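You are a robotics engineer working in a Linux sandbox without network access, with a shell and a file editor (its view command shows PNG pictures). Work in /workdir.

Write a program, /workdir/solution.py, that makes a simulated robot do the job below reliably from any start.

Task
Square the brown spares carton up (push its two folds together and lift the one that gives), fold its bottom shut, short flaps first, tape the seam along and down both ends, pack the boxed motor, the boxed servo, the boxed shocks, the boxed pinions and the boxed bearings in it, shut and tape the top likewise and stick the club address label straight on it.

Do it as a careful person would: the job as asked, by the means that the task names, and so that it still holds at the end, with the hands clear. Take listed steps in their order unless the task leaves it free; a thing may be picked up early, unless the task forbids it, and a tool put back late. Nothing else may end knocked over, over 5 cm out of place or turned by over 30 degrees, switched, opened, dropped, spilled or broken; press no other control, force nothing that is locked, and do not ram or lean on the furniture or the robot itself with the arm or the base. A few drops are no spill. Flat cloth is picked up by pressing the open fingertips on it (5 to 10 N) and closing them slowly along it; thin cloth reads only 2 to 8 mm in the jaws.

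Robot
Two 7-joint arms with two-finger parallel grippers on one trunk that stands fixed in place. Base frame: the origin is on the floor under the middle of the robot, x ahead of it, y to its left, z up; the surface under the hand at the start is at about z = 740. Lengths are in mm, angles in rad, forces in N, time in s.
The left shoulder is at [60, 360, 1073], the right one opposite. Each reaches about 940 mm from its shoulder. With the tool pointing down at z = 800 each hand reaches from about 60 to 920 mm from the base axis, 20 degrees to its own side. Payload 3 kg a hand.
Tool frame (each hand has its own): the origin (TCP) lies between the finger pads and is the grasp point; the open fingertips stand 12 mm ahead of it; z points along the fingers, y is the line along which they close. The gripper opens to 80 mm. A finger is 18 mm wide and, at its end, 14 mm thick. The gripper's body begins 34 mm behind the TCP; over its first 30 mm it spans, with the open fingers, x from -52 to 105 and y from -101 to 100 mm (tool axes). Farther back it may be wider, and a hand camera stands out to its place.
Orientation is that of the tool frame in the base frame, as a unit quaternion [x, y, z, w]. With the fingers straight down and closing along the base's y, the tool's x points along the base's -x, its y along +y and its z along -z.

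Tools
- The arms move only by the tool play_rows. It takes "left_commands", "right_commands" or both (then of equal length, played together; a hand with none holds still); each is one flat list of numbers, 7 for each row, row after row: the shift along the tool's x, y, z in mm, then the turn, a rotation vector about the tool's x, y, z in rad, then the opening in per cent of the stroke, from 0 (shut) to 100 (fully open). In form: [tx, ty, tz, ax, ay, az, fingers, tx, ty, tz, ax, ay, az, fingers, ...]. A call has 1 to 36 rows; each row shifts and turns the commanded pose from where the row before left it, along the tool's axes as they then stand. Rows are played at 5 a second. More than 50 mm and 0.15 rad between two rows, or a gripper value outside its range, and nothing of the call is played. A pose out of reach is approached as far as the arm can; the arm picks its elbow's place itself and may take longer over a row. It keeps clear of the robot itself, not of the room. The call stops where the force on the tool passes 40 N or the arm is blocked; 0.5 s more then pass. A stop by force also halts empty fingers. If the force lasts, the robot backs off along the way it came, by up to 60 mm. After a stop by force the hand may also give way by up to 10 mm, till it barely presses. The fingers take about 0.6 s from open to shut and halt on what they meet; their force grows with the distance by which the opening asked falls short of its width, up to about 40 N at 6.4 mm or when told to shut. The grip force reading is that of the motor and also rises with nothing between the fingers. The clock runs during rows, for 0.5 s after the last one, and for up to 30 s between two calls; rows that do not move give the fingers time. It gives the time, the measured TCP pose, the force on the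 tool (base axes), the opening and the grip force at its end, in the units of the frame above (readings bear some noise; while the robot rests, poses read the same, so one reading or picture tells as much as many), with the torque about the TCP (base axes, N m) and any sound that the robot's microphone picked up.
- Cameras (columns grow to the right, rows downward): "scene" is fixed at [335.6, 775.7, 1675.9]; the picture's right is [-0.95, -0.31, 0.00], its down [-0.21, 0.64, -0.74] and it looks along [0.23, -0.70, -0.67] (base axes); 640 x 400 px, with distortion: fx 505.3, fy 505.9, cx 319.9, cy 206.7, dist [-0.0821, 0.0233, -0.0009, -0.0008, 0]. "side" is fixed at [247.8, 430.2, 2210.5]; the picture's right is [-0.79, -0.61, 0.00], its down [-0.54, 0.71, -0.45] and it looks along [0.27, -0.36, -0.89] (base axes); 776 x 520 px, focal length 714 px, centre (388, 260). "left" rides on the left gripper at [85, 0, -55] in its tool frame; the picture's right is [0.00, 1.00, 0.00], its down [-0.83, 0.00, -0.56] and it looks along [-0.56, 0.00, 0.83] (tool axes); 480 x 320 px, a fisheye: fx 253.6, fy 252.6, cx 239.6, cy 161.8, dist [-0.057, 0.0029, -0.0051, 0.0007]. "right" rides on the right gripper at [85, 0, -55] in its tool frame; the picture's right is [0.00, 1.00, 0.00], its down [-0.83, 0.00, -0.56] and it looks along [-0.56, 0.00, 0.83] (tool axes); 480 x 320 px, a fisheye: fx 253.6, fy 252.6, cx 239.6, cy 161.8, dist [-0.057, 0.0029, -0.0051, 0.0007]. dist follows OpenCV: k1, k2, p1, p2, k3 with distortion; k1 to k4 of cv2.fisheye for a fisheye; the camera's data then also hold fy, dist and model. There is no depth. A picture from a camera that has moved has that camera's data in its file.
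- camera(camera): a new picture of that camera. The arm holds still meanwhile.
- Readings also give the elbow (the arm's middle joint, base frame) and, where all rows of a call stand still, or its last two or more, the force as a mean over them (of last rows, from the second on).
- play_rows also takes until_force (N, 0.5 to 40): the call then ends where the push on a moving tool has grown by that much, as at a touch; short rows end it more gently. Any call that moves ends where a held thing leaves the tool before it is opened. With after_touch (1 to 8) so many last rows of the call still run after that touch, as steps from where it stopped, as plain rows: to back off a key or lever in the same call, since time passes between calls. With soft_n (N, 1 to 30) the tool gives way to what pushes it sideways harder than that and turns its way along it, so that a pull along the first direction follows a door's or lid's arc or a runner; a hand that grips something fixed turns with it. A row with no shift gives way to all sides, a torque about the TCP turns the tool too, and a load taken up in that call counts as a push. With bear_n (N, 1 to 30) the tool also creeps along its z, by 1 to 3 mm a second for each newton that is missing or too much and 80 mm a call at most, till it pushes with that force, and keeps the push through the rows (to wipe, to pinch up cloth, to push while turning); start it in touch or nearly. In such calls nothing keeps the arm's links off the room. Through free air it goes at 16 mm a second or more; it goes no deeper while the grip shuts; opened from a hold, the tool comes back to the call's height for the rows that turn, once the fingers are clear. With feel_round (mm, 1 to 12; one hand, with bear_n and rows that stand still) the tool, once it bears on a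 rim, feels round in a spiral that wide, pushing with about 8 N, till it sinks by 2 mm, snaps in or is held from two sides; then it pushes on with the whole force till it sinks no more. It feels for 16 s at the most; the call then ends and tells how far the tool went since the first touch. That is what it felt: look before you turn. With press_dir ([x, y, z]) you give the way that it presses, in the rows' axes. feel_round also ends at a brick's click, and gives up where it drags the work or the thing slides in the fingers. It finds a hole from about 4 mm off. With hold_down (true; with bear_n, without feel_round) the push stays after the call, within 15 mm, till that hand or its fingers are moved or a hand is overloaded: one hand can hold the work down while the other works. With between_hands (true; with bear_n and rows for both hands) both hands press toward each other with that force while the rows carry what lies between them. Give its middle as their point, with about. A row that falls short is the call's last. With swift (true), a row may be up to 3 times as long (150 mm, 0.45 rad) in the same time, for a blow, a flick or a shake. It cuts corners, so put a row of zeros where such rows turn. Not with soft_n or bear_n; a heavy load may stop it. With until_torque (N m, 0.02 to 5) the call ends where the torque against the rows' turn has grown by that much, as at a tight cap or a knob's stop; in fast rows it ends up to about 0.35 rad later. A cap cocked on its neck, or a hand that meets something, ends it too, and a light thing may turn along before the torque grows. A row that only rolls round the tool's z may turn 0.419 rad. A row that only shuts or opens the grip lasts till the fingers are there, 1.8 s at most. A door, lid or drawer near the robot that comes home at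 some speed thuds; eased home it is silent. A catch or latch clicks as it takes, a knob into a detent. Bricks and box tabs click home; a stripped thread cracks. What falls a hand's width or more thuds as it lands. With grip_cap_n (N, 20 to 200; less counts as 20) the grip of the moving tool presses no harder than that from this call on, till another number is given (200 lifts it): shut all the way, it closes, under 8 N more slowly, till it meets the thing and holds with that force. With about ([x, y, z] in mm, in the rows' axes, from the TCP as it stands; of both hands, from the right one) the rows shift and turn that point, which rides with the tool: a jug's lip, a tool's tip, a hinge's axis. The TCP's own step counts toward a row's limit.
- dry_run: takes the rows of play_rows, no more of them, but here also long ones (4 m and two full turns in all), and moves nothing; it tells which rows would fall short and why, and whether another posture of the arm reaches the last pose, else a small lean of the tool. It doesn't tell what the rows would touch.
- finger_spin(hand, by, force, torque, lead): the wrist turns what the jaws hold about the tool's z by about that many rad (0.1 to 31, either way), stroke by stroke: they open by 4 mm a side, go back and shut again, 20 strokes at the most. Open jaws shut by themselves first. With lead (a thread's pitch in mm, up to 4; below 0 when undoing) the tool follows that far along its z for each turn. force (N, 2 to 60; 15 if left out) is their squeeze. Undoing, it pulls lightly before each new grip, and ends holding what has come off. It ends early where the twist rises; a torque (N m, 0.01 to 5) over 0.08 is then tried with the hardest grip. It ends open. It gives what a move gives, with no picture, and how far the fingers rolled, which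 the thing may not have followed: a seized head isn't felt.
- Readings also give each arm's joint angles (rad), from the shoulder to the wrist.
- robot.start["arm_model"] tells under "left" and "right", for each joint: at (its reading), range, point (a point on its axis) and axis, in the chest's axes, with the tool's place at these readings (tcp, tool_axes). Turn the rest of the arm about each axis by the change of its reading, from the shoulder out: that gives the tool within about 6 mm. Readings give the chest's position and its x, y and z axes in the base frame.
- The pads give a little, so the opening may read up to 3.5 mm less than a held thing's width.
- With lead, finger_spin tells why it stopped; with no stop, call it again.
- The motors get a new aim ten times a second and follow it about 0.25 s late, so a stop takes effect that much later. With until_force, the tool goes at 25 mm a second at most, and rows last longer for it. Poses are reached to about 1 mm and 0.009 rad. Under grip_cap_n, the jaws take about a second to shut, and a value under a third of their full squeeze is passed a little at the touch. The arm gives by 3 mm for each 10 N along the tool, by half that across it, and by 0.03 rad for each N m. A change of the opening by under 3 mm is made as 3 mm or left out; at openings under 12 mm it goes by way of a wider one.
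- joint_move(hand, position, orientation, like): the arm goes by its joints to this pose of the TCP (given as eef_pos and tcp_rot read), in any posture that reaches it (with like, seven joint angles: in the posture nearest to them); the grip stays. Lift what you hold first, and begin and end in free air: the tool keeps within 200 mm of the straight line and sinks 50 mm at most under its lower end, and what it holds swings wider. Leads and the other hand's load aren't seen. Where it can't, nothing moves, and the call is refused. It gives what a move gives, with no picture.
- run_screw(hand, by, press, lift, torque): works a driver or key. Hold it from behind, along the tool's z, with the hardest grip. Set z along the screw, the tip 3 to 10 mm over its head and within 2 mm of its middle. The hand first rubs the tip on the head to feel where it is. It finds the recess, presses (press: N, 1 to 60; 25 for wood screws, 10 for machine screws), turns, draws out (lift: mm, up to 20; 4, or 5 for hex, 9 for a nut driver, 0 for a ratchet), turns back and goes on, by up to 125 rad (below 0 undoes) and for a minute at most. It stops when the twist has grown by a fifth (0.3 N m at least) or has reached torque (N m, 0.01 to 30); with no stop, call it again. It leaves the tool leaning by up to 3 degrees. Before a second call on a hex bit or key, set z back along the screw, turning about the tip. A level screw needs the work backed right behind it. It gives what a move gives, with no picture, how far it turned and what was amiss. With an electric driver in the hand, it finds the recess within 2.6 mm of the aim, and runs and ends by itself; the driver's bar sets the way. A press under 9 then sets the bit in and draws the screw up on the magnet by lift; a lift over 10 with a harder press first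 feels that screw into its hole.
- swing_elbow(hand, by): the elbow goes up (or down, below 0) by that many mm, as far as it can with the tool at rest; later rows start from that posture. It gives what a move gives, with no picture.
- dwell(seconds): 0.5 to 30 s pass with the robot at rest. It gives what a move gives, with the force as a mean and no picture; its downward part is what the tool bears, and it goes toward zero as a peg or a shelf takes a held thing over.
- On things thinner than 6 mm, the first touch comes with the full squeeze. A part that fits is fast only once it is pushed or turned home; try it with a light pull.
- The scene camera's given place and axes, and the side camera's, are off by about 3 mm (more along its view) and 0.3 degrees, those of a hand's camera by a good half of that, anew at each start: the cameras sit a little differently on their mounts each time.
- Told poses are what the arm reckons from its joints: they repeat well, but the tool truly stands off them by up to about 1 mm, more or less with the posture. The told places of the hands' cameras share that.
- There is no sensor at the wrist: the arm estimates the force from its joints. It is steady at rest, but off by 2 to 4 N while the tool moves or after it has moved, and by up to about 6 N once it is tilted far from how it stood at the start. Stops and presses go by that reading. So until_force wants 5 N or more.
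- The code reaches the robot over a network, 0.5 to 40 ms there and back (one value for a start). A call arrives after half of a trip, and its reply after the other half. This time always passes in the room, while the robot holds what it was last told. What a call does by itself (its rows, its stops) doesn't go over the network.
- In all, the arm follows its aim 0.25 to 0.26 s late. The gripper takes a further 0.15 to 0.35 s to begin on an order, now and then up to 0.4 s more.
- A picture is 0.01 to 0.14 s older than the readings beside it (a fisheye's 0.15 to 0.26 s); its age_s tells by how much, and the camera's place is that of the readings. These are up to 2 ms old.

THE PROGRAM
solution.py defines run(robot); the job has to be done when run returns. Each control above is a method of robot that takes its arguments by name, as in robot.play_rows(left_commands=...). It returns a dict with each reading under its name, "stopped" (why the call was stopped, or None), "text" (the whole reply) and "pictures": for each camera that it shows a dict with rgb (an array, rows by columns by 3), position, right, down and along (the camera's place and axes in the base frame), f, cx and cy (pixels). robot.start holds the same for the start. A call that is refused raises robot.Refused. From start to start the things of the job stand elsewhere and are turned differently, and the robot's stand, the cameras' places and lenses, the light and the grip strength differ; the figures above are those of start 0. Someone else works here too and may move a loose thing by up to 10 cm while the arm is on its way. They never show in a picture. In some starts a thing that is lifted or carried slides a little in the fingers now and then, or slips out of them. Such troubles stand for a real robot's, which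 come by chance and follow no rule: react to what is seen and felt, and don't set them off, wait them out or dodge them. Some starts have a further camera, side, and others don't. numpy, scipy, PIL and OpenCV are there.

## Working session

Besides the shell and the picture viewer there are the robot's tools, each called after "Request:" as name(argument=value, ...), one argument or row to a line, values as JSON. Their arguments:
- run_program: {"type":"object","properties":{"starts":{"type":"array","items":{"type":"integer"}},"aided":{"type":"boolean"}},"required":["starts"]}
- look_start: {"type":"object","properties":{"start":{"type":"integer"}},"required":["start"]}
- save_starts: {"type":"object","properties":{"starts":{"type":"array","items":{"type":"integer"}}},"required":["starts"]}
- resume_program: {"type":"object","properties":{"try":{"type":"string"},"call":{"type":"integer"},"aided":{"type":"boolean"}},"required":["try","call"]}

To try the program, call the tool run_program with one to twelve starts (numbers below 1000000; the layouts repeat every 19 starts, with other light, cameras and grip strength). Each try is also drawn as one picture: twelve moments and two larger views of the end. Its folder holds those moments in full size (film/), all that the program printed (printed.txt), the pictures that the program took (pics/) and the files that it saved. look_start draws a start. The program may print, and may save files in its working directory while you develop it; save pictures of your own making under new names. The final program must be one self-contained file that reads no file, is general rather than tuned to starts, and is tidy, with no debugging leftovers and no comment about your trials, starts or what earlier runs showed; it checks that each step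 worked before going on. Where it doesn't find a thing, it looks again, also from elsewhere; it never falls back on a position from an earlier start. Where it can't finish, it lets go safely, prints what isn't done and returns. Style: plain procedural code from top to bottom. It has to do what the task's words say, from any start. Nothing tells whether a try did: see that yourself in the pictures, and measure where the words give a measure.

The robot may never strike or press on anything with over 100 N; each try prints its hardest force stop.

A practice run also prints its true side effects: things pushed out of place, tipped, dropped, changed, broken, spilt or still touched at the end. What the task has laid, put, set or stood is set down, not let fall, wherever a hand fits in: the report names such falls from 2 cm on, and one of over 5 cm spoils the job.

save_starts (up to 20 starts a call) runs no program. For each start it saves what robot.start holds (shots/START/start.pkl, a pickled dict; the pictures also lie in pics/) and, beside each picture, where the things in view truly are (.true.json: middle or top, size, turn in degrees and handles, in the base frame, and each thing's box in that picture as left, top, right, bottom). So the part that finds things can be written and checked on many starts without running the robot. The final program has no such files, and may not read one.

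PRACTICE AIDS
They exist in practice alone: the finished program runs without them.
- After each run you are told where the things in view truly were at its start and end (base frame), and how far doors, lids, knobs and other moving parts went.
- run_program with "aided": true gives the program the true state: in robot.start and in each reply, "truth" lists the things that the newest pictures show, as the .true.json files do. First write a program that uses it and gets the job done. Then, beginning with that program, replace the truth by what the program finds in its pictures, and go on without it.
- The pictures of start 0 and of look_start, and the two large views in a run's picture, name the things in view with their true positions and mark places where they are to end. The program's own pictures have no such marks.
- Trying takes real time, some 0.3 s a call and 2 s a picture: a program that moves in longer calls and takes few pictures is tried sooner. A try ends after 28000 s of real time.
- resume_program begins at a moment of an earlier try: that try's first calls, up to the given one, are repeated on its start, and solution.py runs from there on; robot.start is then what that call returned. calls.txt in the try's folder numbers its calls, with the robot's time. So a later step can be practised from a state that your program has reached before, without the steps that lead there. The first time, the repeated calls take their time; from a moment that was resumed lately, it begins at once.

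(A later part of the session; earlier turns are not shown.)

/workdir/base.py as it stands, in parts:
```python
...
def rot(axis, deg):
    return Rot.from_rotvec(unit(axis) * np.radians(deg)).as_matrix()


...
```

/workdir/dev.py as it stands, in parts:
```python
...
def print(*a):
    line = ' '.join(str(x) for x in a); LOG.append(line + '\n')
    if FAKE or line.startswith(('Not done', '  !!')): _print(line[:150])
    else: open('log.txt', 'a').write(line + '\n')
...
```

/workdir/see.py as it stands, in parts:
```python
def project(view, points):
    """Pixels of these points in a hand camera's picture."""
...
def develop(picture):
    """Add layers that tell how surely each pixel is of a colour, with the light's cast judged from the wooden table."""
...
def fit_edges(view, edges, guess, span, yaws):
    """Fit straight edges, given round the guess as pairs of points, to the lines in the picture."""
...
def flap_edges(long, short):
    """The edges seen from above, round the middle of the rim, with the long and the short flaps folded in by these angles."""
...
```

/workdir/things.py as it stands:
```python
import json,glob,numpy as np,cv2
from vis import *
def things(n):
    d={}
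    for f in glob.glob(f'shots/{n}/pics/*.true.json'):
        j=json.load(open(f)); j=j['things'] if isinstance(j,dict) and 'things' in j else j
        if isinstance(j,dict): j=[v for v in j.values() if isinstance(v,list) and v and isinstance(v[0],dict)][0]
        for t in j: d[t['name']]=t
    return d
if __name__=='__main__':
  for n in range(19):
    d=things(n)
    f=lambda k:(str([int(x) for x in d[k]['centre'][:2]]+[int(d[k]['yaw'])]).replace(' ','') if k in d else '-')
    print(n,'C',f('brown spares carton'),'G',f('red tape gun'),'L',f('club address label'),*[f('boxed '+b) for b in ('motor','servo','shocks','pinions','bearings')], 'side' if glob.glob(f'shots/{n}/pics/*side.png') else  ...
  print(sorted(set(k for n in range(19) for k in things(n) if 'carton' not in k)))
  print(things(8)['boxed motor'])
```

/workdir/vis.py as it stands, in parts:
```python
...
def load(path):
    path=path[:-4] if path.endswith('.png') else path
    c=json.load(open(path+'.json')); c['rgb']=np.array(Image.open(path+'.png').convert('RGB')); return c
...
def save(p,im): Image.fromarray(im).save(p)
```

```bash
cd /workdir && cat plan.py
```

```text
def photo(hand):
    wait(0.5)
    return develop(S['robot'].camera(camera=hand)['pictures'][hand])


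def rest():
    """Both hands up and back to their own sides."""
    S['grip'].update(left=80, right=80)
    move(*[shifted(hand, max(0, 1010 - aim(hand)[0][2]) * Z) for hand in HANDS])
    travel(*[(np.array([480, S['work'][1] + SIDE[hand] * 290, 1080]), tool(-Z, heading(SIDE[hand] * 135))) for hand in HANDS])
    for hand in HANDS:
        angles = S['read'][hand + '_joint angles']
        if max(abs(angles[0]), abs(angles[2])) > 1.3:
            p, R = aim(hand); print('posture', hand, np.round(angles, 1))
            S['read'] = S['robot'].joint_move(hand=hand, position=p.tolist(), orientation=Rot.from_matrix(R).as_quat().tolist(),
                                              like=[0, -0.2, 0, 2.3, 0, 0.9, -0.8])
            S['aim'][hand] = pose(hand)


def look(hand, point, height, slant=0):
    """A picture from above a point, which shows a little over the picture's middle, clear of the fingers."""
    eye = point + height * Z - slant * X
    travel(**{hand: camera_pose(eye, point + 0.13 * height * X, -X)})
    return photo(hand)


def survey():
    S['grip'].update(left=80, right=80)
    move(*[shifted(hand, max(0, 1080 - aim(hand)[0][2]) * Z) for hand in HANDS])
    views = []
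    for shots in ((((600, 230, 1280), (600, 80, TABLE), Y), ((600, -380, 1280), (600, -230, TABLE), -Y)),
                  (((480, 330, 1280), (540, 330, TABLE), -X), ((640, -170, 1230), (640, -70, TABLE), -Y))):
        travel(*[camera_pose(np.array(eye, float), target, top) for eye, target, top in shots])
        views += [photo(hand) for hand in HANDS]
    S['views'] = views
    return views


def inside(points, centre, yaw, half):
    """Which points lie over a turned rectangle."""
    return (abs(((points - centre) @ rot(Z, yaw))[..., :2]) < half).all(-1)


def clashes(p, R, opening, name):
    """How many points of the hand would be in something: a thing of the job, or where no picture shows bare table behind."""
    fingers = block((-12, 12), [s * (opening / 2 + d) for s in (-1, 1) for d in (4, 17)], (13, -10))
    points = p + np.vstack([fingers, block((-27, 27), np.linspace(-106, 106, 11), (-30, -70)), block((68, 109), (-19, 19), (-42,))]) @ R.T
    solids = S['solids'] + [(top, yaw, np.array(BOXES[other][1:3]) / 2 + 2) for other, (top, yaw) in S['boxes'].items() if other != name]
    known = sum((inside(points, top, yaw, half) & (points[:, 2] < top[2])).sum() for top, yaw, half in solids)
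    return 3 * known + (np.max([sample(view, 'wood', points[None])[0] for view in S['views']], axis=0) < 0.5).sum()


def reaches(hand, p, R):
    wrist = (p - 200 * R[:, 2] - [60, SIDE[hand] * 360, 0])[:2]
    camera = np.degrees(np.arctan2(R[1, 0], R[0, 0]) - np.arctan2(wrist[1], wrist[0]))
    return 350 < np.linalg.norm(wrist) < 785 and abs(wrap(camera + SIDE[hand] * 45)) > 35


def grips(name, top, yaw, hands, turns):
    """Ways to take a box by its top edge, the freest first: cost, hand, pose, opening and the camera's heading from the box's."""
    found = []
    for hand in hands:
        for turn in turns:
            opening = min(80, BOXES[name][1 if turn % 180 else 2] + 18)
            for tilt in (0, 14, -14, 28):
                p, R = top + 3 * Z, tool(-Z * cos(tilt) + heading(yaw + turn) * sin(tilt), heading(yaw + turn))
                if reaches(hand, p, R):
                    far = np.hypot(p[0] - 60, p[1] - SIDE[hand] * 360) / 2000
                    found.append((clashes(p, R, opening, name) + abs(tilt) / 20 + far, hand, (p, R), opening, turn))
    return sorted(found, key=lambda grip: grip[0])


def pick(name, hands, turns):
    """Find a box from close by and lift it. Returns the hand, and the hand's axes in those of the box."""
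    for _ in range(6):
        top, yaw = S['boxes'][name]
        ways = grips(name, top, yaw, hands, turns) or grips(name, top, yaw, HANDS, turns)
        if not ways:
            raise Failed('the boxed %s is out of reach' % name)
        _, hand, (p, R), opening, _ = ways[0]
        S['grip'][hand] = 80
        travel(**{hand: (p - 235 * R[:, 2], R)})
        go(hand, (p - 165 * R[:, 2], R))
        seen, turned, score = find_box([photo(hand)], name, top, 110); box_check(name, seen, turned, score)
        if score < 0.6 or np.linalg.norm(seen - top) > 15:
            rest()
            seen, turned, score = (seen, turned, score) if score >= 0.6 else find_box(survey(), name, [600, 0], 420)
            if score < 0.5:
                raise Failed('the boxed %s is not to be seen' % name)
            S['boxes'][name] = seen, turned
            continue
        turned = yaw + wrap(turned - yaw, 90)
        S['boxes'][name] = seen, turned
        p, R = seen + 3 * Z, rot(Z, turned - yaw) @ R
        S['grip'][hand] = opening
        go(hand, (p - 30 * R[:, 2], R), speed=150)
        if not go(hand, (p, R), speed=25, until_force=12):
            jaws(**{hand: 0})
            go(hand, shifted(hand, 20 * Z), speed=50)
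            go(hand, (np.array([*p[:2], 985]), R), speed=150)
            if holds(hand, name):
                return hand, rot(Z, -turned) @ R
        jaws(**{hand: 80})
        rest()
    raise Failed('the boxed %s does not stay in the fingers' % name)


def holds(hand, name):
    return BOXES[name][1] - 6 < width(hand) < BOXES[name][2] + 6


def put(hand, p, R):
    """Lower the held box to this pose and let go. Tells whether it was still in the fingers."""
    travel(**{hand: (np.array([*p[:2], 985]), R)}, speed=170)
    held = width(hand)
    if held < 20:
        return False
    go(hand, (p + 25 * Z, R), speed=120)
    go(hand, (p, R), speed=25, until_force=8)
    jaws(**{hand: min(80, held + 9)})
    go(hand, (np.array([*p[:2], 985]), R), speed=150)
    return True


def in_the_way(points, margin):
    return np.any([inside(points, centre, yaw, np.add(half, margin)) for centre, yaw, half in S['zones']], axis=0)


def parking(name, hand, held):
    """The nearest bare spot out of the way where the box can be set down and later taken up again."""
    top = S['boxes'][name][0]
    grid = plane(np.array([550, S['work'][1] + 100, TABLE]), 550, 10.0)
    bare = np.max([sample(view, 'wood', grid) for view in S['views']], axis=0) > 0.5
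    for other, (centre, yaw) in S['boxes'].items():
        spot = inside(grid, centre, yaw, np.array(BOXES[other][1:3]) / 2 + 8)
        bare = bare | spot if other == name else bare & ~spot
    room = 10 * cv2.distanceTransform(np.uint8(bare), cv2.DIST_L2, 5)
    spots = grid[(room > 48) & ~in_the_way(grid, 45) & (SIDE[hand] * (grid[..., 1] - S['work'][1]) > -100)] * [1, 1, 0] + top * Z
    best = None
    for spot in spots[np.argsort(np.linalg.norm(spots - top, axis=1))][::3]:
        for yaw in range(0, 360, 45):
            R = rot(Z, yaw) @ held
            later = grips(name, spot, yaw, [hand], (0, 180)) if reaches(hand, spot, R) else []
            if later:
                cost = clashes(spot + 3 * Z, R, 80, name) + later[0][0]
                best = min(best or (np.inf,), (cost, spot, yaw), key=lambda way: way[0])
        if best and best[0] < 0.65:
            break
    if best is None:
        raise Failed('there is no room to set the boxed %s aside' % name)
    return best


def clear_table():
    """Set aside the boxes that lie where the carton or the hands will be, or that could not be taken from beside the open carton."""
    standing = [(S['work'] * [1, 1, 0] + z * Z, 0, half) for z, half in ((900, (165, 80)), (875, (110, 148)))]
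    for _ in range(12):
        fixed, S['solids'] = S['solids'], S['solids'] + standing
        later = {name: grips(name, *place, HANDS, (0, 180)) for name, place in S['boxes'].items()}
        S['solids'] = fixed
        names = [name for name, (top, _) in S['boxes'].items()
                 if in_the_way(top, 36) or (name not in S['parked'] and not (later[name] and later[name][0][0] < 0.65))]
        if not names:
            return
        ways = {name: grips(name, *S['boxes'][name], ['left'], range(0, 360, 90)) for name in names}
        name = min(names, key=lambda name: ways[name][0][0] if ways[name] else 2)
        hand, held = pick(name, ['left'], range(0, 360, 90))
        S['solids'] = fixed + standing
        cost, spot, yaw = parking(name, hand, held)
        S['solids'] = fixed
        print('park', name, hand, spot[:2].astype(int), yaw, round(cost, 1))
        if put(hand, spot + 3 * Z, rot(Z, yaw) @ held):
            S['boxes'][name] = spot, yaw
            S['parked'].append(name)
        if hand == 'right' or len(names) == 1:
            rest()
    raise Failed('the boxes could not be cleared from the work place')


def find_carton(edges, near=None, yaw=None):
    """Look down on the carton, fit these edges to it and keep its pose."""
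    near, yaw = S['carton'] if near is None else (near, yaw)
    view = look('right', near, 330 if near[2] < 800 else 250)
    centre, yaw, score = fit_edges(view, edges, near, 110, yaw + np.arange(-30, 31, 3.0)); carton_check((centre, yaw, score), near)
    rest()
    S['carton'] = centre, yaw
    return centre, yaw


def drag_way(centre, yaw, goal):
    """Poses of the flat carton on its way to the work place: it is shifted first and then turned."""
    return ([(centre + (goal - centre) * s, yaw) for s in np.linspace(0, 1, 6)]
            + [(goal, yaw + wrap(-90 - yaw) * s) for s in np.linspace(0, 1, 10)])


def drag_flat():
    """Press on the flat carton with both hands and slide it until it lies across in front of the robot."""
    goal = S['goal']
    for _ in range(6):
        centre, yaw = find_carton(FLAT)
        turn = np.clip(wrap(-90 - yaw), -60, 60)
        if abs(turn) < 4 and np.linalg.norm(goal - centre) < 12:
            return
        poses = lambda shift, share, up: [pusher(centre + (goal - centre) * shift, heading(SIDE[hand] * 90 + turn * (share - 0.5)), 12, 75, up)
                                          for hand in HANDS]
        S['grip'].update(left=20, right=20)
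        travel(*poses(0, 0, 200))
        move(*poses(0, 0, 20), speed=150)
        move(*poses(0, 0, -3), speed=30); show('pressed')
        move(*zip(poses(1, 0, -3), *[poses(1, s, -3) for s in np.linspace(0, 1, 9)]), speed=70, spin=0.4); show('dragged')
        move(*poses(1, 1, 15), speed=40)
        S['carton'] = goal, yaw + turn
        rest()
    raise Failed('the flat carton does not slide into place')


def stand_up(middle, u, end):
    """Squeeze the end walls of the tube between both hands and roll it onto its top flaps."""
    poses = flip(middle, -u, 104, 90, end, [25, 0], -30)
    raised = lambda share, reach, up: [(p + up * Z, R) for p, R in poses(share, reach)]
    S['grip'].update(left=50, right=50)
    travel(*raised(0, 145, 190))
    move(*raised(0, 135, 0), speed=120)
    move(*raised(0, 99.5, 0), speed=40); show('grip')
    move(*zip(*[raised(s, 99.5, np.interp(s, [0, 0.3, 0.6, 1], [30, 60, 50, 15])) for s in np.linspace(0, 1, 19)]), speed=80, spin=0.5); show('turned')
    move(*raised(1, 99.5, 0), speed=30); show('down')
    move(*raised(1, 125, 0), speed=60)
    move(*raised(1, 175, 60))


def pack():
    """Two piles in the middle of the carton, clear of where the short flaps swing in."""
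    for name, across, level in (('motor', -38, 744), ('servo', 16, 744), ('shocks', 16, 770), ('pinions', -38, 786), ('bearings', 16, 794)):
        for _ in range(3):
            top, yaw = find_carton(flap_edges(-73, -49))
            hand, held = pick(name, HANDS, (0, 180))
            R = tool(-Z, heading(yaw + SIDE[hand] * 90))
            R = R @ (tool(-Z, held[:, 0]).T @ held)
            p = top + across * heading(yaw + 90)
            p[2] = max(809 + 22 * R[2, 0], level + BOXES[name][3] + 5)
            done = put(hand, p, R); show('packed ' + name)
            rest()
            if done:
                del S['boxes'][name]
                break
        else:
            raise Failed('the boxed %s is not packed' % name)


def take_label():
    """Pinch the end of the label that stands out over its feeder and peel it off."""
    middle, yaw = S['label']
    for _ in range(3):
        middle, yaw, score = find_label([look('left', middle, 200, 130)], middle, 100); print('label', middle, yaw, score)
        along = heading(yaw)
        R = tool(along * cos(45) - Z * sin(45), np.cross(Z, along))
        tips = lambda depth, up: at(middle + (depth - 57) * along + up * Z, R, [0, 0, 12])
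        S['grip'].update(left=40)
        travel(left=tips(-40, 150))
        move(left=[tips(-25, 0), tips(19, 0)], speed=80)
        move(left=tips(19, 5), speed=30)
        jaws(left=0); show('pinched')
        move(left=[tips(19, 15), tips(15, 40), tips(10, 80)], speed=30)
        move(left=tips(-20, 180), speed=80)
        return


def stick_label(top, yaw):
    """Set the label's far edge down, lower it flat, hold it with the other hand while letting go, and dab it down."""
    a, b = heading(yaw), heading(yaw + 90)
    spot = top + 28 * b + 2.5 * Z
    R = tool(a * cos(45) - Z * sin(45), b)
    held = lambda angle, up: at(spot + 57 * a + 94 * (Z * sin(angle) - a * cos(angle)) + up * Z, R, [0, 0, 12])
    press = lambda along, up: pusher(spot + along * a, a, 28, 0, up + 4)
    S['grip'].update(right=40)
    travel(left=held(56, 60), speed=120)
    move(left=[held(angle, 0) for angle in np.linspace(56, 9, 13)], speed=30)
    travel(right=pusher(spot + 120 * a - 120 * b, heading(yaw - 45), 15, 0, 120))
    travel(right=press(44, 40))
    move(right=press(44, -3), speed=30)
    S['grip'].update(left=14)
    move(left=shifted('left', 5 * Z + 4 * a), speed=10)
    jaws(left=14)
    move(left=shifted('left', 5 * Z - 40 * a), speed=20)
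    move(left=shifted('left', 60 * Z - 80 * a), speed=80)
    for along in (22, 0, -22, -44):
        move(right=[shifted('right', 12 * Z), press(along, 9)], speed=80)
        move(right=press(along, -4), speed=30); show('dab')
    move(right=press(-44, 60), speed=60)
    rest()


def lay_out():
    views = survey()
    S['boxes'] = {name: find_box(views, name, [600, 0], 420)[:2] for name in BOXES}
    S['gun'] = gun, turn = find_gun(views[1:2], [690, -420], 200)[:2]
    S['label'] = label, along = find_label(views, [850, 130], 220)[:2]
    centre, yaw, _ = max((fit_edges(view, FLAT, [600, -150, 750], 250, np.arange(-180, 180, 4.0)) for view in (views[1], views[3])), key=lambda fit: fit[2])
    S['carton'] = centre, yaw
    S['goal'] = goal = np.array([540, gun[1] + 255, 750])
    S['work'] = work = np.array([558, np.clip(goal[1] + 70, -170, -70), 0])
    S['solids'] = [(label + 26 * heading(along) + 4 * Z, along, (64, 63)), (label + 4 * Z, along, (61, 42)), (gun + 26 * Z, turn, (158, 68))]
    S['zones'] = [(c, y, (172, 123)) for c, y in drag_way(centre, yaw, goal)]
    S['zones'] += [(goal + 70 * Y, 0, (115, 240)), (goal + 70 * Y, 0, (30, 290)), (work, 0, (110, 230)), (gun - 40 * X, turn, (160, 60))]
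    S['parked'] = []
    rest()


def square():
    centre, yaw = S['carton']
    base = (centre - 70 * heading(yaw)) * [1, 1, 0] + TABLE * Z
    around(base + 100 * Z, 90, -90)
    square_up(base, heading(yaw))
    rest()
    find_carton(TUBE, base + 148 * Z, yaw)


def bottom_up():
    (top, yaw), work = S['carton'], S['work']
    stand_up(top - 74 * Z, heading(yaw), work + 861.5 * Z)
    rest()
    top, yaw = find_carton(flap_edges(0, 0), work + 912 * Z, yaw + 180)
    turn_carton(top, heading(yaw), work + 912 * Z)
    rest()
    top, yaw = find_carton(flap_edges(0, 0), work + 912 * Z, 0)
    spread(top, heading(yaw + 90), 72, 80, 95, 0.5)
    rest()


def fold(loaded):
    top, yaw = find_carton(flap_edges(-73, -49) if loaded else flap_edges(-46, 0))
    around(top, 135, -45)
    fold_short(top, -heading(yaw), 150)
    around(top, 135, -45)
    rest()
    top, yaw = find_carton(flap_edges(-73 if loaded else -46, 88))
    fold_long(top, heading(yaw + 90), loaded)
    rest()


def seal():
    top, yaw = find_carton(flap_edges(42, 88))
    centre, turn = S['gun']
    travel(right=(centre + [-40, -18, 230], DOWN))
    centre, turn, score = find_gun([photo('right')], centre, 110); print('gun', np.round(centre), round(turn, 1), round(score, 2))
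    take_gun(centre[:2], turn)
    photo('right')
    tape(top, heading(yaw))
    put_gun(centre[:2], turn)
    S['gun'] = centre, turn
    rest()
    find_carton(flap_edges(90, 90))


def top_up():
    (top, yaw), work = S['carton'], S['work']
    turn_over(top, heading(yaw), work + 809.5 * Z)
    rest()
    top, yaw = find_carton(flap_edges(0, 0), work + 843 * Z, yaw)
    spread(top, heading(yaw + 90), 72, 80, 125, 8)
    around(top, 135, -45)
    spread(top - 4 * Z, -heading(yaw), 102, 60, 85, 8)
    around(top, 135, -45)
    rest()
    S['solids'] += [(top + z * Z, yaw, half) for z, half in ((57, (165, 80)), (32, (110, 148)))]


def label():
    take_label()
    stick_label(*S['carton'])
    look('right', S['carton'][0], 250)
    rest()


STEPS = [('find the things', lay_out), ('make room', clear_table), ('lay the flat carton across', drag_flat), ('square it up', square),
         ('stand it bottom up', bottom_up), ('fold the bottom', lambda: fold(False)), ('tape the bottom', seal), ('turn it top up', top_up),
         ('pack the boxes', pack), ('fold the top', lambda: fold(True)), ('tape the top', seal), ('stick the label on', label)]
```

```bash
cd /workdir && cat see.py
```

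```text
def project(view, points):
    """Pixels of these points in a hand camera's picture."""
    q = (points - np.array(view['position'])) @ np.transpose([view['right'], view['down'], view['along']])
    r = np.maximum(np.hypot(q[..., 0], q[..., 1]), 1e-9)
    angle = np.arctan2(r, q[..., 2])
    scale = angle * np.polyval([*view['dist'][::-1], 1], np.minimum(angle, 1.3) ** 2) / r
    return np.stack([view['cx'] + view['f'] * scale * q[..., 0], view['cy'] + view['fy'] * scale * q[..., 1]], -1).astype(np.float32)


def sample(view, layer, points):
    """A layer of the picture at an array of points with two axes; 0 where the camera does not see them."""
    pixels = project(view, points)
    return cv2.remap(view[layer], pixels[..., 0], pixels[..., 1], cv2.INTER_LINEAR)


def ramp(value, low, high):
    return np.clip((value - low) / (high - low), 0, 1).astype(np.float32)


def develop(picture):
    """Add layers that tell how surely each pixel is of a colour, with the light's cast judged from the wooden table."""
    view = dict(picture)
    rgb = cv2.GaussianBlur(picture['rgb'].astype(np.float32) + 2, (0, 0), 0.6)
    rows, columns = np.indices(rgb.shape[:2])
    aside = abs(columns - view['cx'])
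    seen = (np.hypot(aside, rows - view['cy']) < 240) & ~((rows > 222) & (aside > 78) & (aside < rows - 80)) & (rows < 305 - aside / 9)
    hue, sat, value = cv2.split(cv2.cvtColor(rgb, cv2.COLOR_RGB2HSV))
    wood = seen & (hue > 18) & (hue < 60) & (sat > 0.18) & (value > 50)
    if wood.mean() > 0.05:
        rgb *= np.float32([1.18, 1, 0.755] / np.median(rgb[wood] / rgb[wood][:, 1:2], axis=0))
    hue, sat, value = cv2.split(cv2.cvtColor(rgb, cv2.COLOR_RGB2HSV))
    tint = lambda low, high, least: ramp(abs(wrap(hue - (low + high) / 2)) - (high - low) / 2, 2, -2) * ramp(sat, least - 0.04, least + 0.04)
    layers = dict(red=tint(-15, 17, 0.15), orange=tint(14, 29, 0.2), yellow=tint(42, 62, 0.4), green=tint(85, 180, 0.12),
                  blue=tint(195, 245, 0.2), white=ramp(sat, 0.18, 0.1) * ramp(value, 60, 90), seen=np.ones_like(hue))
    layers['wood'] = tint(27, 50, 0.12) * ramp(sat, 0.6, 0.5) * ramp(value, 20, 35)
    layers['thing'] = 1 - layers['wood']
    bright = value / cv2.dilate(cv2.blur(value * layers['white'] + 1, (9, 9)), np.ones((41, 41)))
    layers['paper'] = cv2.morphologyEx(layers['white'] * ramp(bright, 0.55, 0.75), cv2.MORPH_CLOSE, np.ones((7, 7)))
    layers['dark'] = layers['thing'] * ramp(bright, 0.7, 0.5)
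    for name, layer in layers.items():
        view[name] = layer * seen
    view['hsv']=np.dstack([hue,sat,value])
    view['light'] = np.log(rgb + 10)
    return view


def plane(centre, half, step):
    """A square grid of points on a level plane, x along its columns."""
    line = np.arange(-round(half / step), round(half / step) + 1) * step
    return centre + line[None, :, None] * X + line[:, None, None] * Y


def shadow(view, centre, points, half, step):
    """Where the camera sees these points on that grid, in sixteenths of a cell."""
    eye = np.array(view['position'])
    spots = eye + (points - eye) * (centre[2] - eye[2]) / (points[..., 2:] - eye[2])
    return np.int32(np.round(16 * ((spots - centre)[..., :2] / step + round(half / step))))


def search(view, maps, stencil, size, guess, span, yaws, step):
    """Slide a turned stencil over the rectified picture, coarsely and then finely. Returns centre, yaw and score."""
    centre = np.array(guess, float)
    for _ in range(3):
        layers = maps(plane(centre, size + span, step), step)
        best = -np.inf
        for turn in yaws:
            kernels = stencil(centre, rot(Z, turn), step)
            scores = sum(cv2.matchTemplate(m, k, cv2.TM_CCORR) for m, k in zip(layers, kernels))
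            _, score, _, place = cv2.minMaxLoc(scores)
            if score > best:
                best, yaw, shift = score, turn, (np.array(place) - (len(scores) - 1) / 2) * step
        centre[:2] += shift
        yaws = yaw + np.linspace(-1, 1, 7) * (yaws[1] - yaws[0])
        span, step = 3 * step + 0.1 * span, max(step / 2, size / 150)
    return centre, yaw, best


def fit_solid(view, colours, parts, guess, span, yaws, others=0.6):
    """Fit the silhouette of convex parts, given round the guess, to the pixels of these colours."""
    size = max(np.linalg.norm(part, axis=1).max() for part in parts) + 15

    def maps(grid, step):
        return [np.clip(sum(sample(view, colour, grid) for colour in colours), others * sample(view, 'thing', grid), 1)]

    def stencil(centre, R, step):
        inside = np.zeros((2 * round(size / step) + 1,) * 2, np.uint8)
        for part in parts:
            cv2.fillConvexPoly(inside, cv2.convexHull(shadow(view, centre, centre + part @ R.T, size, step)), 1, shift=4)
        ring = (cv2.distanceTransform(1 - inside, cv2.DIST_L2, 3) < 9 / step) - inside
        return [np.float32((inside - ring.astype(float)) / inside.sum())]

    return search(view, maps, stencil, size, guess, span, yaws, 2.0)


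def fit_edges(view, edges, guess, span, yaws):
    """Fit straight edges, given round the guess as pairs of points, to the lines in the picture."""
    size = np.linalg.norm(edges, axis=2).max() + 10

    def maps(grid, step):
        light = sample(view, 'light', grid)
        gx, gy = [cv2.Sobel(cv2.GaussianBlur(light, (0, 0), 0.8 / step), -1, k, 1 - k) / (8 * step) for k in (1, 0)]
        xx, yy, xy = (gx * gx).sum(2), (gy * gy).sum(2), (gx * gy).sum(2)
        scale = (sample(view, 'seen', grid) > 0.99) / (xx + yy + 0.03 ** 2)
        return [cv2.GaussianBlur(np.float32(m * scale), (0, 0), 1.0) for m in (yy - xx, -2 * xy)]

    def stencil(centre, R, step):
        kernels = np.zeros((2, *(2 * round(size / step) + 1,) * 2), np.float32)
        for a, b in shadow(view, centre, centre + edges @ R.T, size, step) / 16:
            cells = np.clip(np.round(np.linspace(a, b, int(np.linalg.norm(b - a)) + 2)).astype(int), 0, kernels.shape[1] - 1)
            angle = 2 * np.arctan2(b[1] - a[1], b[0] - a[0])
            for kernel, weight in zip(kernels, (np.cos(angle), np.sin(angle))):
                np.add.at(kernel, (cells[:, 1], cells[:, 0]), weight)
        return kernels / np.hypot(*kernels).sum()

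    return search(view, maps, stencil, size, guess, span, yaws, 3.0)


def block(xs, ys, zs):
    return np.array([[x, y, z] for x in xs for y in ys for z in zs], float)


def chain(*points):
    return [pair for pair in zip(points, points[1:])]


BOXES = {'motor': ('red', 42, 62, 40), 'servo': ('blue', 44, 56, 26), 'shocks': ('green', 36, 66, 22),
         'pinions': ('yellow', 40, 44, 20), 'bearings': ('orange', 32, 40, 24)}
FLAT = np.array(chain((-170, -121, -3), (-30, -121, 3), (170, -121, -2), (170, 121, -2), (-30, 121, 3), (-170, 121, -3), (-170, -121, -3))
                + [((-30, side * 52, 3), (-30, side * 121, 3)) for side in (-1, 1)] * 3, float)
GUN = [np.array([[38 + 37 * cos(t), 8.5 + 37 * sin(t), 22] for t in range(0, 360, 15)]), block((-152, -22), (-28, -6), (-15, 11))]


def share(view, layer, centre, yaw, across, along):
    """How much of a level rectangle is of this colour."""
    return sample(view, layer, centre + plane(0 * Z, 0.5, 0.04) * [across, along, 0] @ rot(Z, yaw).T).mean()


def peaks(likely, grid, count):
    for _ in range(count):
        _, top, _, place = cv2.minMaxLoc(likely)
        if top > 1e-3:
            yield grid[place[1], place[0]]
        cv2.circle(likely, place, 18, 0, -1)


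def find_box(views, name, near, span):
    """The middle of a box's top, the heading of its short side and the score of the best fit."""
    colour, across, along, height = BOXES[name]
    grid, fits = plane(np.array([*near[:2], TABLE + height]), span + 60, 3.0), [(None, 0, 0)]
    for view in views:
        local = lambda layer, cells: cv2.blur(sample(view, layer, grid), (cells, cells))
        for guess in peaks(local(colour, 17) * local('white', 7) * local('wood', 41), grid, 2):
            top, yaw, score = fit_solid(view, (colour, 'white'), [block((-across / 2, across / 2), (-along / 2, along / 2), (0, -height))],
                                        guess, 24, np.arange(0, 180, 7.5))
            for layer in (colour, 'white'):
                score *= min(1, share(view, layer, top, yaw, across, along) / 0.1)
            fits.append((top, yaw, score * min(1, share(view, 'seen', top, yaw, across + 20, along + 20)) ** 2))
    return max(fits, key=lambda fit: fit[2])


def find_gun(views, near, span):
    return max((fit_solid(view, ('red',), GUN, [*near[:2], 769], span, np.arange(-60, 61, 5.0)) for view in views), key=lambda fit: fit[2])


def find_label(views, near, span):
    """The label on its dark feeder: its middle, the heading of its long side and the score."""
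    grid, fits = plane(np.array([*near[:2], 815]), span + 70, 3.0), [(None, 0, 0)]
    for view in views:
        local = lambda layer, cells: cv2.blur(sample(view, layer, grid), (cells, cells))
        for guess in peaks(local('paper', 23) * local('dark', 47), grid, 2):
            top, yaw, score = fit_solid(view, ('paper',), [block((-57, 57), (-38, 38), (0,))], guess, 40, np.arange(-90, 90, 6.0), 0)
            fits.append((top, yaw, score))
    return max(fits, key=lambda fit: fit[2])
TUBE = np.array(chain((-104, -121, 0), (104, -121, 0), (104, 121, 0), (-104, 121, 0), (-104, -121, 0)), float)


def flap_edges(long, short):
    """The edges seen from above, round the middle of the rim, with the long and the short flaps folded in by these angles."""
    edges = []
    for out, half, wide, sunk, angle in [(s * Y, 72, 101, 0, long) for s in (1, -1)] + [(s * X, 102, 70, 4, short) for s in (1, -1)]:
        hinge, side = half * out - sunk * Z, wide * np.cross(Z, out)
        tip = hinge + FLAP * (Z * cos(angle) - out * sin(angle))
        if angle < 60:
            edges += chain(hinge + side, tip + side, tip - side, hinge - side)
        if angle > 20:
            edges += chain(hinge + 2 * out + side, hinge + 2 * out - side)
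    return np.array(edges)
```

View /workdir/runs/064_start8/film.png

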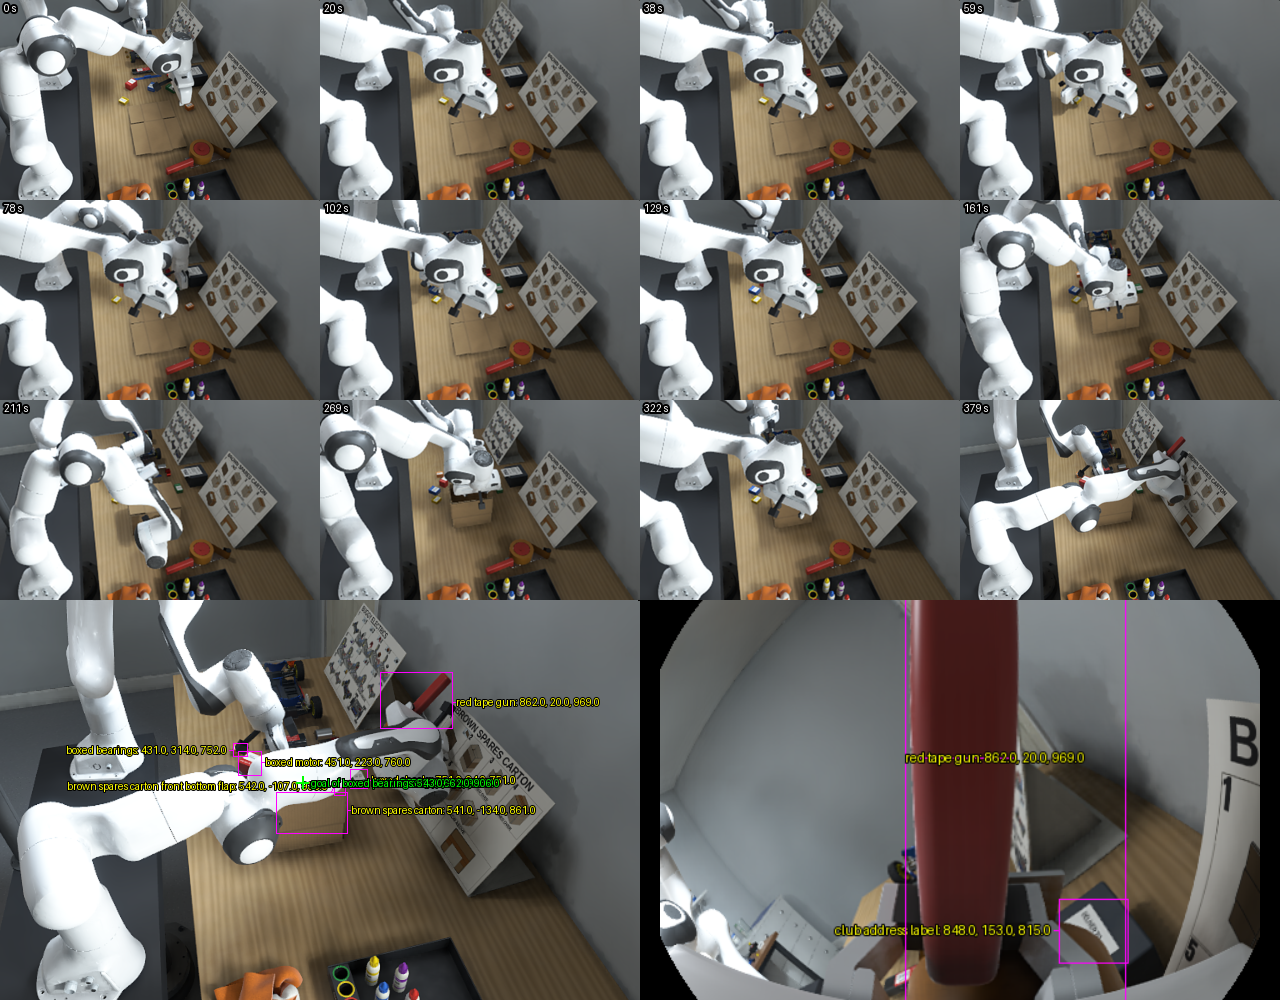

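```bash
cd /workdir && ls runs/064_start8/pics | tail -12; cat last.py; tail -30 runs/064_start8/calls.txt | cut -c1-200; cat runs/064_start8/printed.txt | cut -c1-300
```

```text
169_right.json
169_right.png
184_right.json
184_right.png
204_right.json
204_right.png
221_right.json
221_right.png
227_right.json
227_right.png
236_right.json
236_right.png
import sys,glob
from PIL import Image
d=sorted(glob.glob('runs/*'))[-1]
n=int(sys.argv[1]); cols=int(sys.argv[2]); crop=eval(sys.argv[3]) if len(sys.argv)>3 else (260,60,620,300)
f=sorted(glob.glob(d+'/pics/*.png'))[-n:]
ims=[Image.open(x) for x in f]
ims=[(m.crop(crop) if 'side' in x else m).resize((480,320),Image.LANCZOS) for m,x in zip(ims,f)]
W=Image.new('RGB',(480*cols,320*((n+cols-1)//cols)))
for i,m in enumerate(ims): W.paste(m,(480*(i%cols),320*(i//cols)))
W.save('v/a.png'); print([x.split('/')[-1] for x in f])
174 324.3 s play_rows
175 325.6 s play_rows
176 327.1 s play_rows
177 329.7 s play_rows
178 340.2 s dwell
179 341.9 s play_rows
180 343.0 s play_rows
181 343.7 s play_rows
182 345.7 s play_rows
183 347.8 s play_rows
184 348.8 s dwell
185 348.8 s camera
186 350.0 s dwell
187 350.7 s play_rows
188 353.1 s play_rows
189 355.0 s play_rows
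190 356.0 s dwell
191 356.0 s camera
192 357.3 s play_rows
193 359.1 s play_rows
194 360.9 s play_rows
195 362.6 s play_rows
196 366.5 s play_rows
197 368.4 s play_rows
198 369.4 s dwell
199 369.5 s camera
200 371.2 s play_rows
201 373.7 s play_rows
202 376.2 s play_rows
203 379.2 s play_rows
  !! right hand out of reach, approached as far as the arm can: row 10 (row 10: the arm is stretched; short by 9.0 mm and 0.017 rad)
Not done: out of reach
```

```bash
cd /workdir && python3 last.py 6 3; cat tv.py
```

```text
['169_right.png', '184_right.png', '204_right.png', '221_right.png', '227_right.png', '236_right.png']
import glob,time,json
from vis import load,save,ortho
from things import things
exec(open('base.py').read()); exec(open('see.py').read())
def views(n): return [develop(load(x)) for x in sorted(glob.glob(f'runs/062_start{n}/pics/*.png')) if '000_' not in x]
CT={1:(635,-105,-107),5:(615.5,-86,-156),9:(613,-239,-145),18:(616,-66,-163),15:(501,-38,163)}
def carton(n):
    d=things(n%19); t=CT.get(n%19) or (*d['brown spares carton']['centre'][:2],d['brown spares carton']['yaw'])
    return np.array([*t[:2],750])+70*heading(t[2]),t[2]
N=[19,20,22,23,24,28,30,32,34,37]
```

View /workdir/v/a.png

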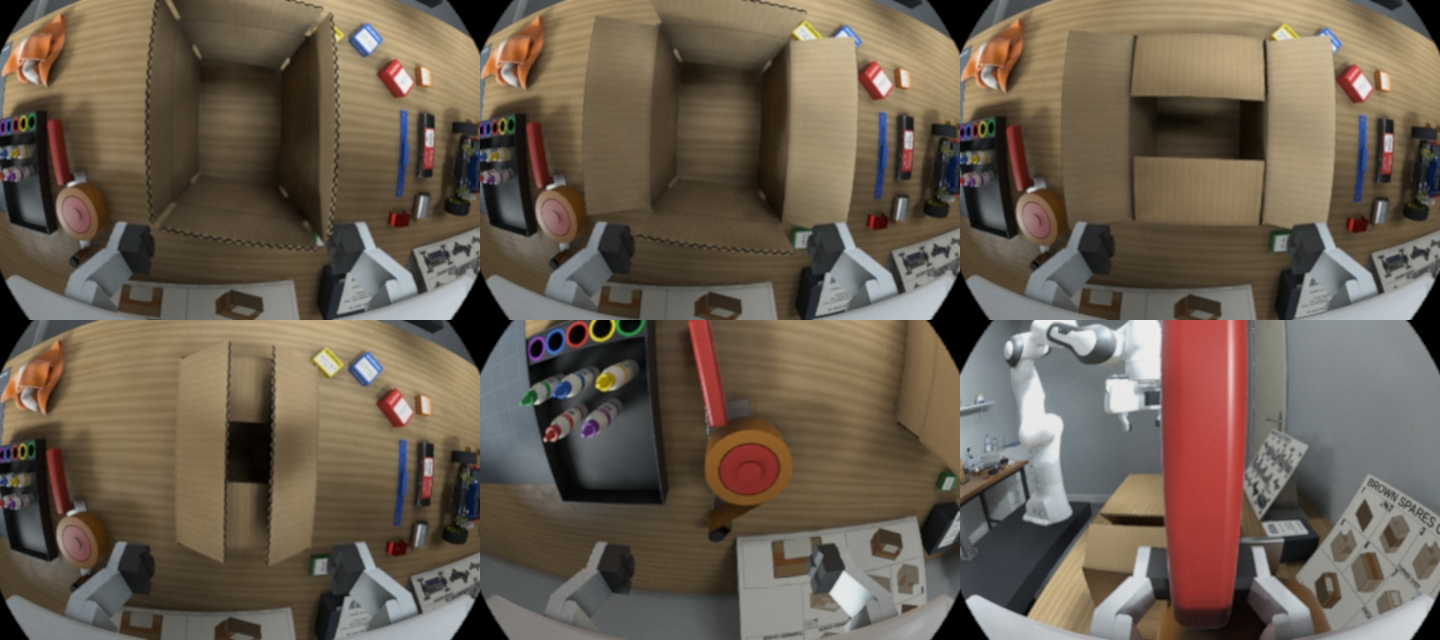

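```bash
cd /workdir; ls runs/064_start8/pics/*right.png | tr '\n' ' '; cat vis.py | head -30; cat > t1.py <<'E'
from tv import *
v=develop(load('runs/064_start8/pics/221_right.png'))
for L in (36,42,48,54):
    t=time.time(); r=fit_edges(v,flap_edges(L,88),[542,-73,912],110,np.arange(-30,31,3.0)); print(L,np.round(r[0]),r[1:],time.time()-t)
E
python3 t1.py
```

```text
runs/064_start8/pics/000_right.png runs/064_start8/pics/007_right.png runs/064_start8/pics/013_right.png runs/064_start8/pics/110_right.png runs/064_start8/pics/136_right.png runs/064_start8/pics/153_right.png runs/064_start8/pics/169_right.png runs/064_start8/pics/184_right.png runs/064_start8/pics/204_right.png runs/064_start8/pics/221_right.png runs/064_start8/pics/227_right.png runs/064_start8/pics/236_right.png import numpy as np, cv2, json
from PIL import Image
def load(path):
    path=path[:-4] if path.endswith('.png') else path
    c=json.load(open(path+'.json')); c['rgb']=np.array(Image.open(path+'.png').convert('RGB')); return c
def project(c, P):
    P=np.asarray(P,float)
    q=(P-c['position'])@np.array([c['right'],c['down'],c['along']],float).T
    d=c.get('dist',[0]*5)
    if c.get('model')=='fisheye':
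        r=np.maximum(np.hypot(q[...,0],q[...,1]),1e-9); t=np.arctan2(r,q[...,2]); t2=t*t
        k=t*(1+t2*(d[0]+t2*(d[1]+t2*(d[2]+t2*d[3]))))/r
        x,y=q[...,0]*k,q[...,1]*k
    else:
        z=np.maximum(q[...,2],1e-3); a,b=q[...,0]/z,q[...,1]/z; r2=a*a+b*b
        k=1+r2*(d[0]+r2*(d[1]+r2*d[4]))
        x=a*k+2*d[2]*a*b+d[3]*(r2+2*a*a); y=b*k+d[2]*(r2+2*b*b)+2*d[3]*a*b
    return np.stack([c['cx']+c['f']*x,c['cy']+c.get('fy',c['f'])*y],-1)
def ray(c,uv):
    K=np.array([[c['f'],0,c['cx']],[0,c.get('fy',c['f']),c['cy']],[0,0,1]])
    uv=np.array(uv,float).reshape(-1,1,2)
    if c.get('model')=='fisheye': n=cv2.fisheye.undistortPoints(uv,K,np.array(c['dist'],float))
    else: n=cv2.undistortPoints(uv,K,np.array(c.get('dist',[0]*5),float))
    d=np.c_[n.reshape(-1,2),np.ones(len(n))]@np.array([c['right'],c['down'],c['along']],float)
    return d/np.linalg.norm(d,axis=1)[:,None]
def ortho(c,o,ex,ey,xr,yr,res):
    xs=np.arange(xr[0],xr[1],res); ys=np.arange(yr[1],yr[0],-res)
    P=np.array(o,float)+xs[None,:,None]*np.array(ex)+ys[:,None,None]*np.array(ey)
    uv=project(c,P).astype(np.float32)
    return cv2.remap(c['rgb'],uv[...,0],uv[...,1],cv2.INTER_CUBIC)Traceback (most recent call last):
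  File "/workdir/t1.py", line 4, in <module>
    t=time.time(); r=fit_edges(v,flap_edges(L,88),[542,-73,912],110,np.arange(-30,31,3.0)); print(L,np.round(r[0]),r[1:],time.time()-t)
                                 ~~~~~~~~~~^^^^^^
  File "<string>", line 184, in flap_edges
NameError: name 'FLAP' is not defined. Did you mean: 'FLAT'?
```

```bash
cd /workdir && sed -i "s/exec(open('base.py').read()); exec(open('see.py').read())/exec(open('base.py').read()); exec(open('steps.py').read()); exec(open('see.py').read())/" tv.py; cat > t1.py <<'E'
from tv import *
v=develop(load('runs/064_start8/pics/221_right.png'))
for L in (36,42,48,54):
    t=time.time(); r=fit_edges(v,flap_edges(L,88),[542,-73,912],110,np.arange(-30,31,3.0)); print(L,np.round(r[0]),r[1:],time.time()-t)
def draw(v,edges,c,yaw,k=3):
    im=cv2.resize(v['rgb'],None,fx=k,fy=k,interpolation=cv2.INTER_CUBIC)
    for a,b in np.array(c)+edges@rot(Z,yaw).T:
        P=project(v,np.linspace(a,b,12)[None])[0]
        for p in P: cv2.circle(im,tuple(np.int32((p+.5)*k)),2,(0,255,255),-1)
    return im
from PIL import Image
Image.fromarray(draw(v,flap_edges(48.5,89),[543,-66,912],-1)[:800,350:1150]).save('v/a.png')
E
python3 t1.py
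```

```text
36 [612.  35. 912.] (np.float64(-4.0), 0.1841425597667694) 0.14040732383728027
42 [612.  34. 912.] (np.float64(-2.3333333333333335), 0.12414760887622833) 0.13535380363464355
48 [540. -66. 912.] (np.float64(-1.3333333333333335), 0.4457017481327057) 0.13213443756103516
54 [545. -68. 912.] (np.float64(0.33333333333333326), 0.2967448830604553) 0.12963342666625977
```

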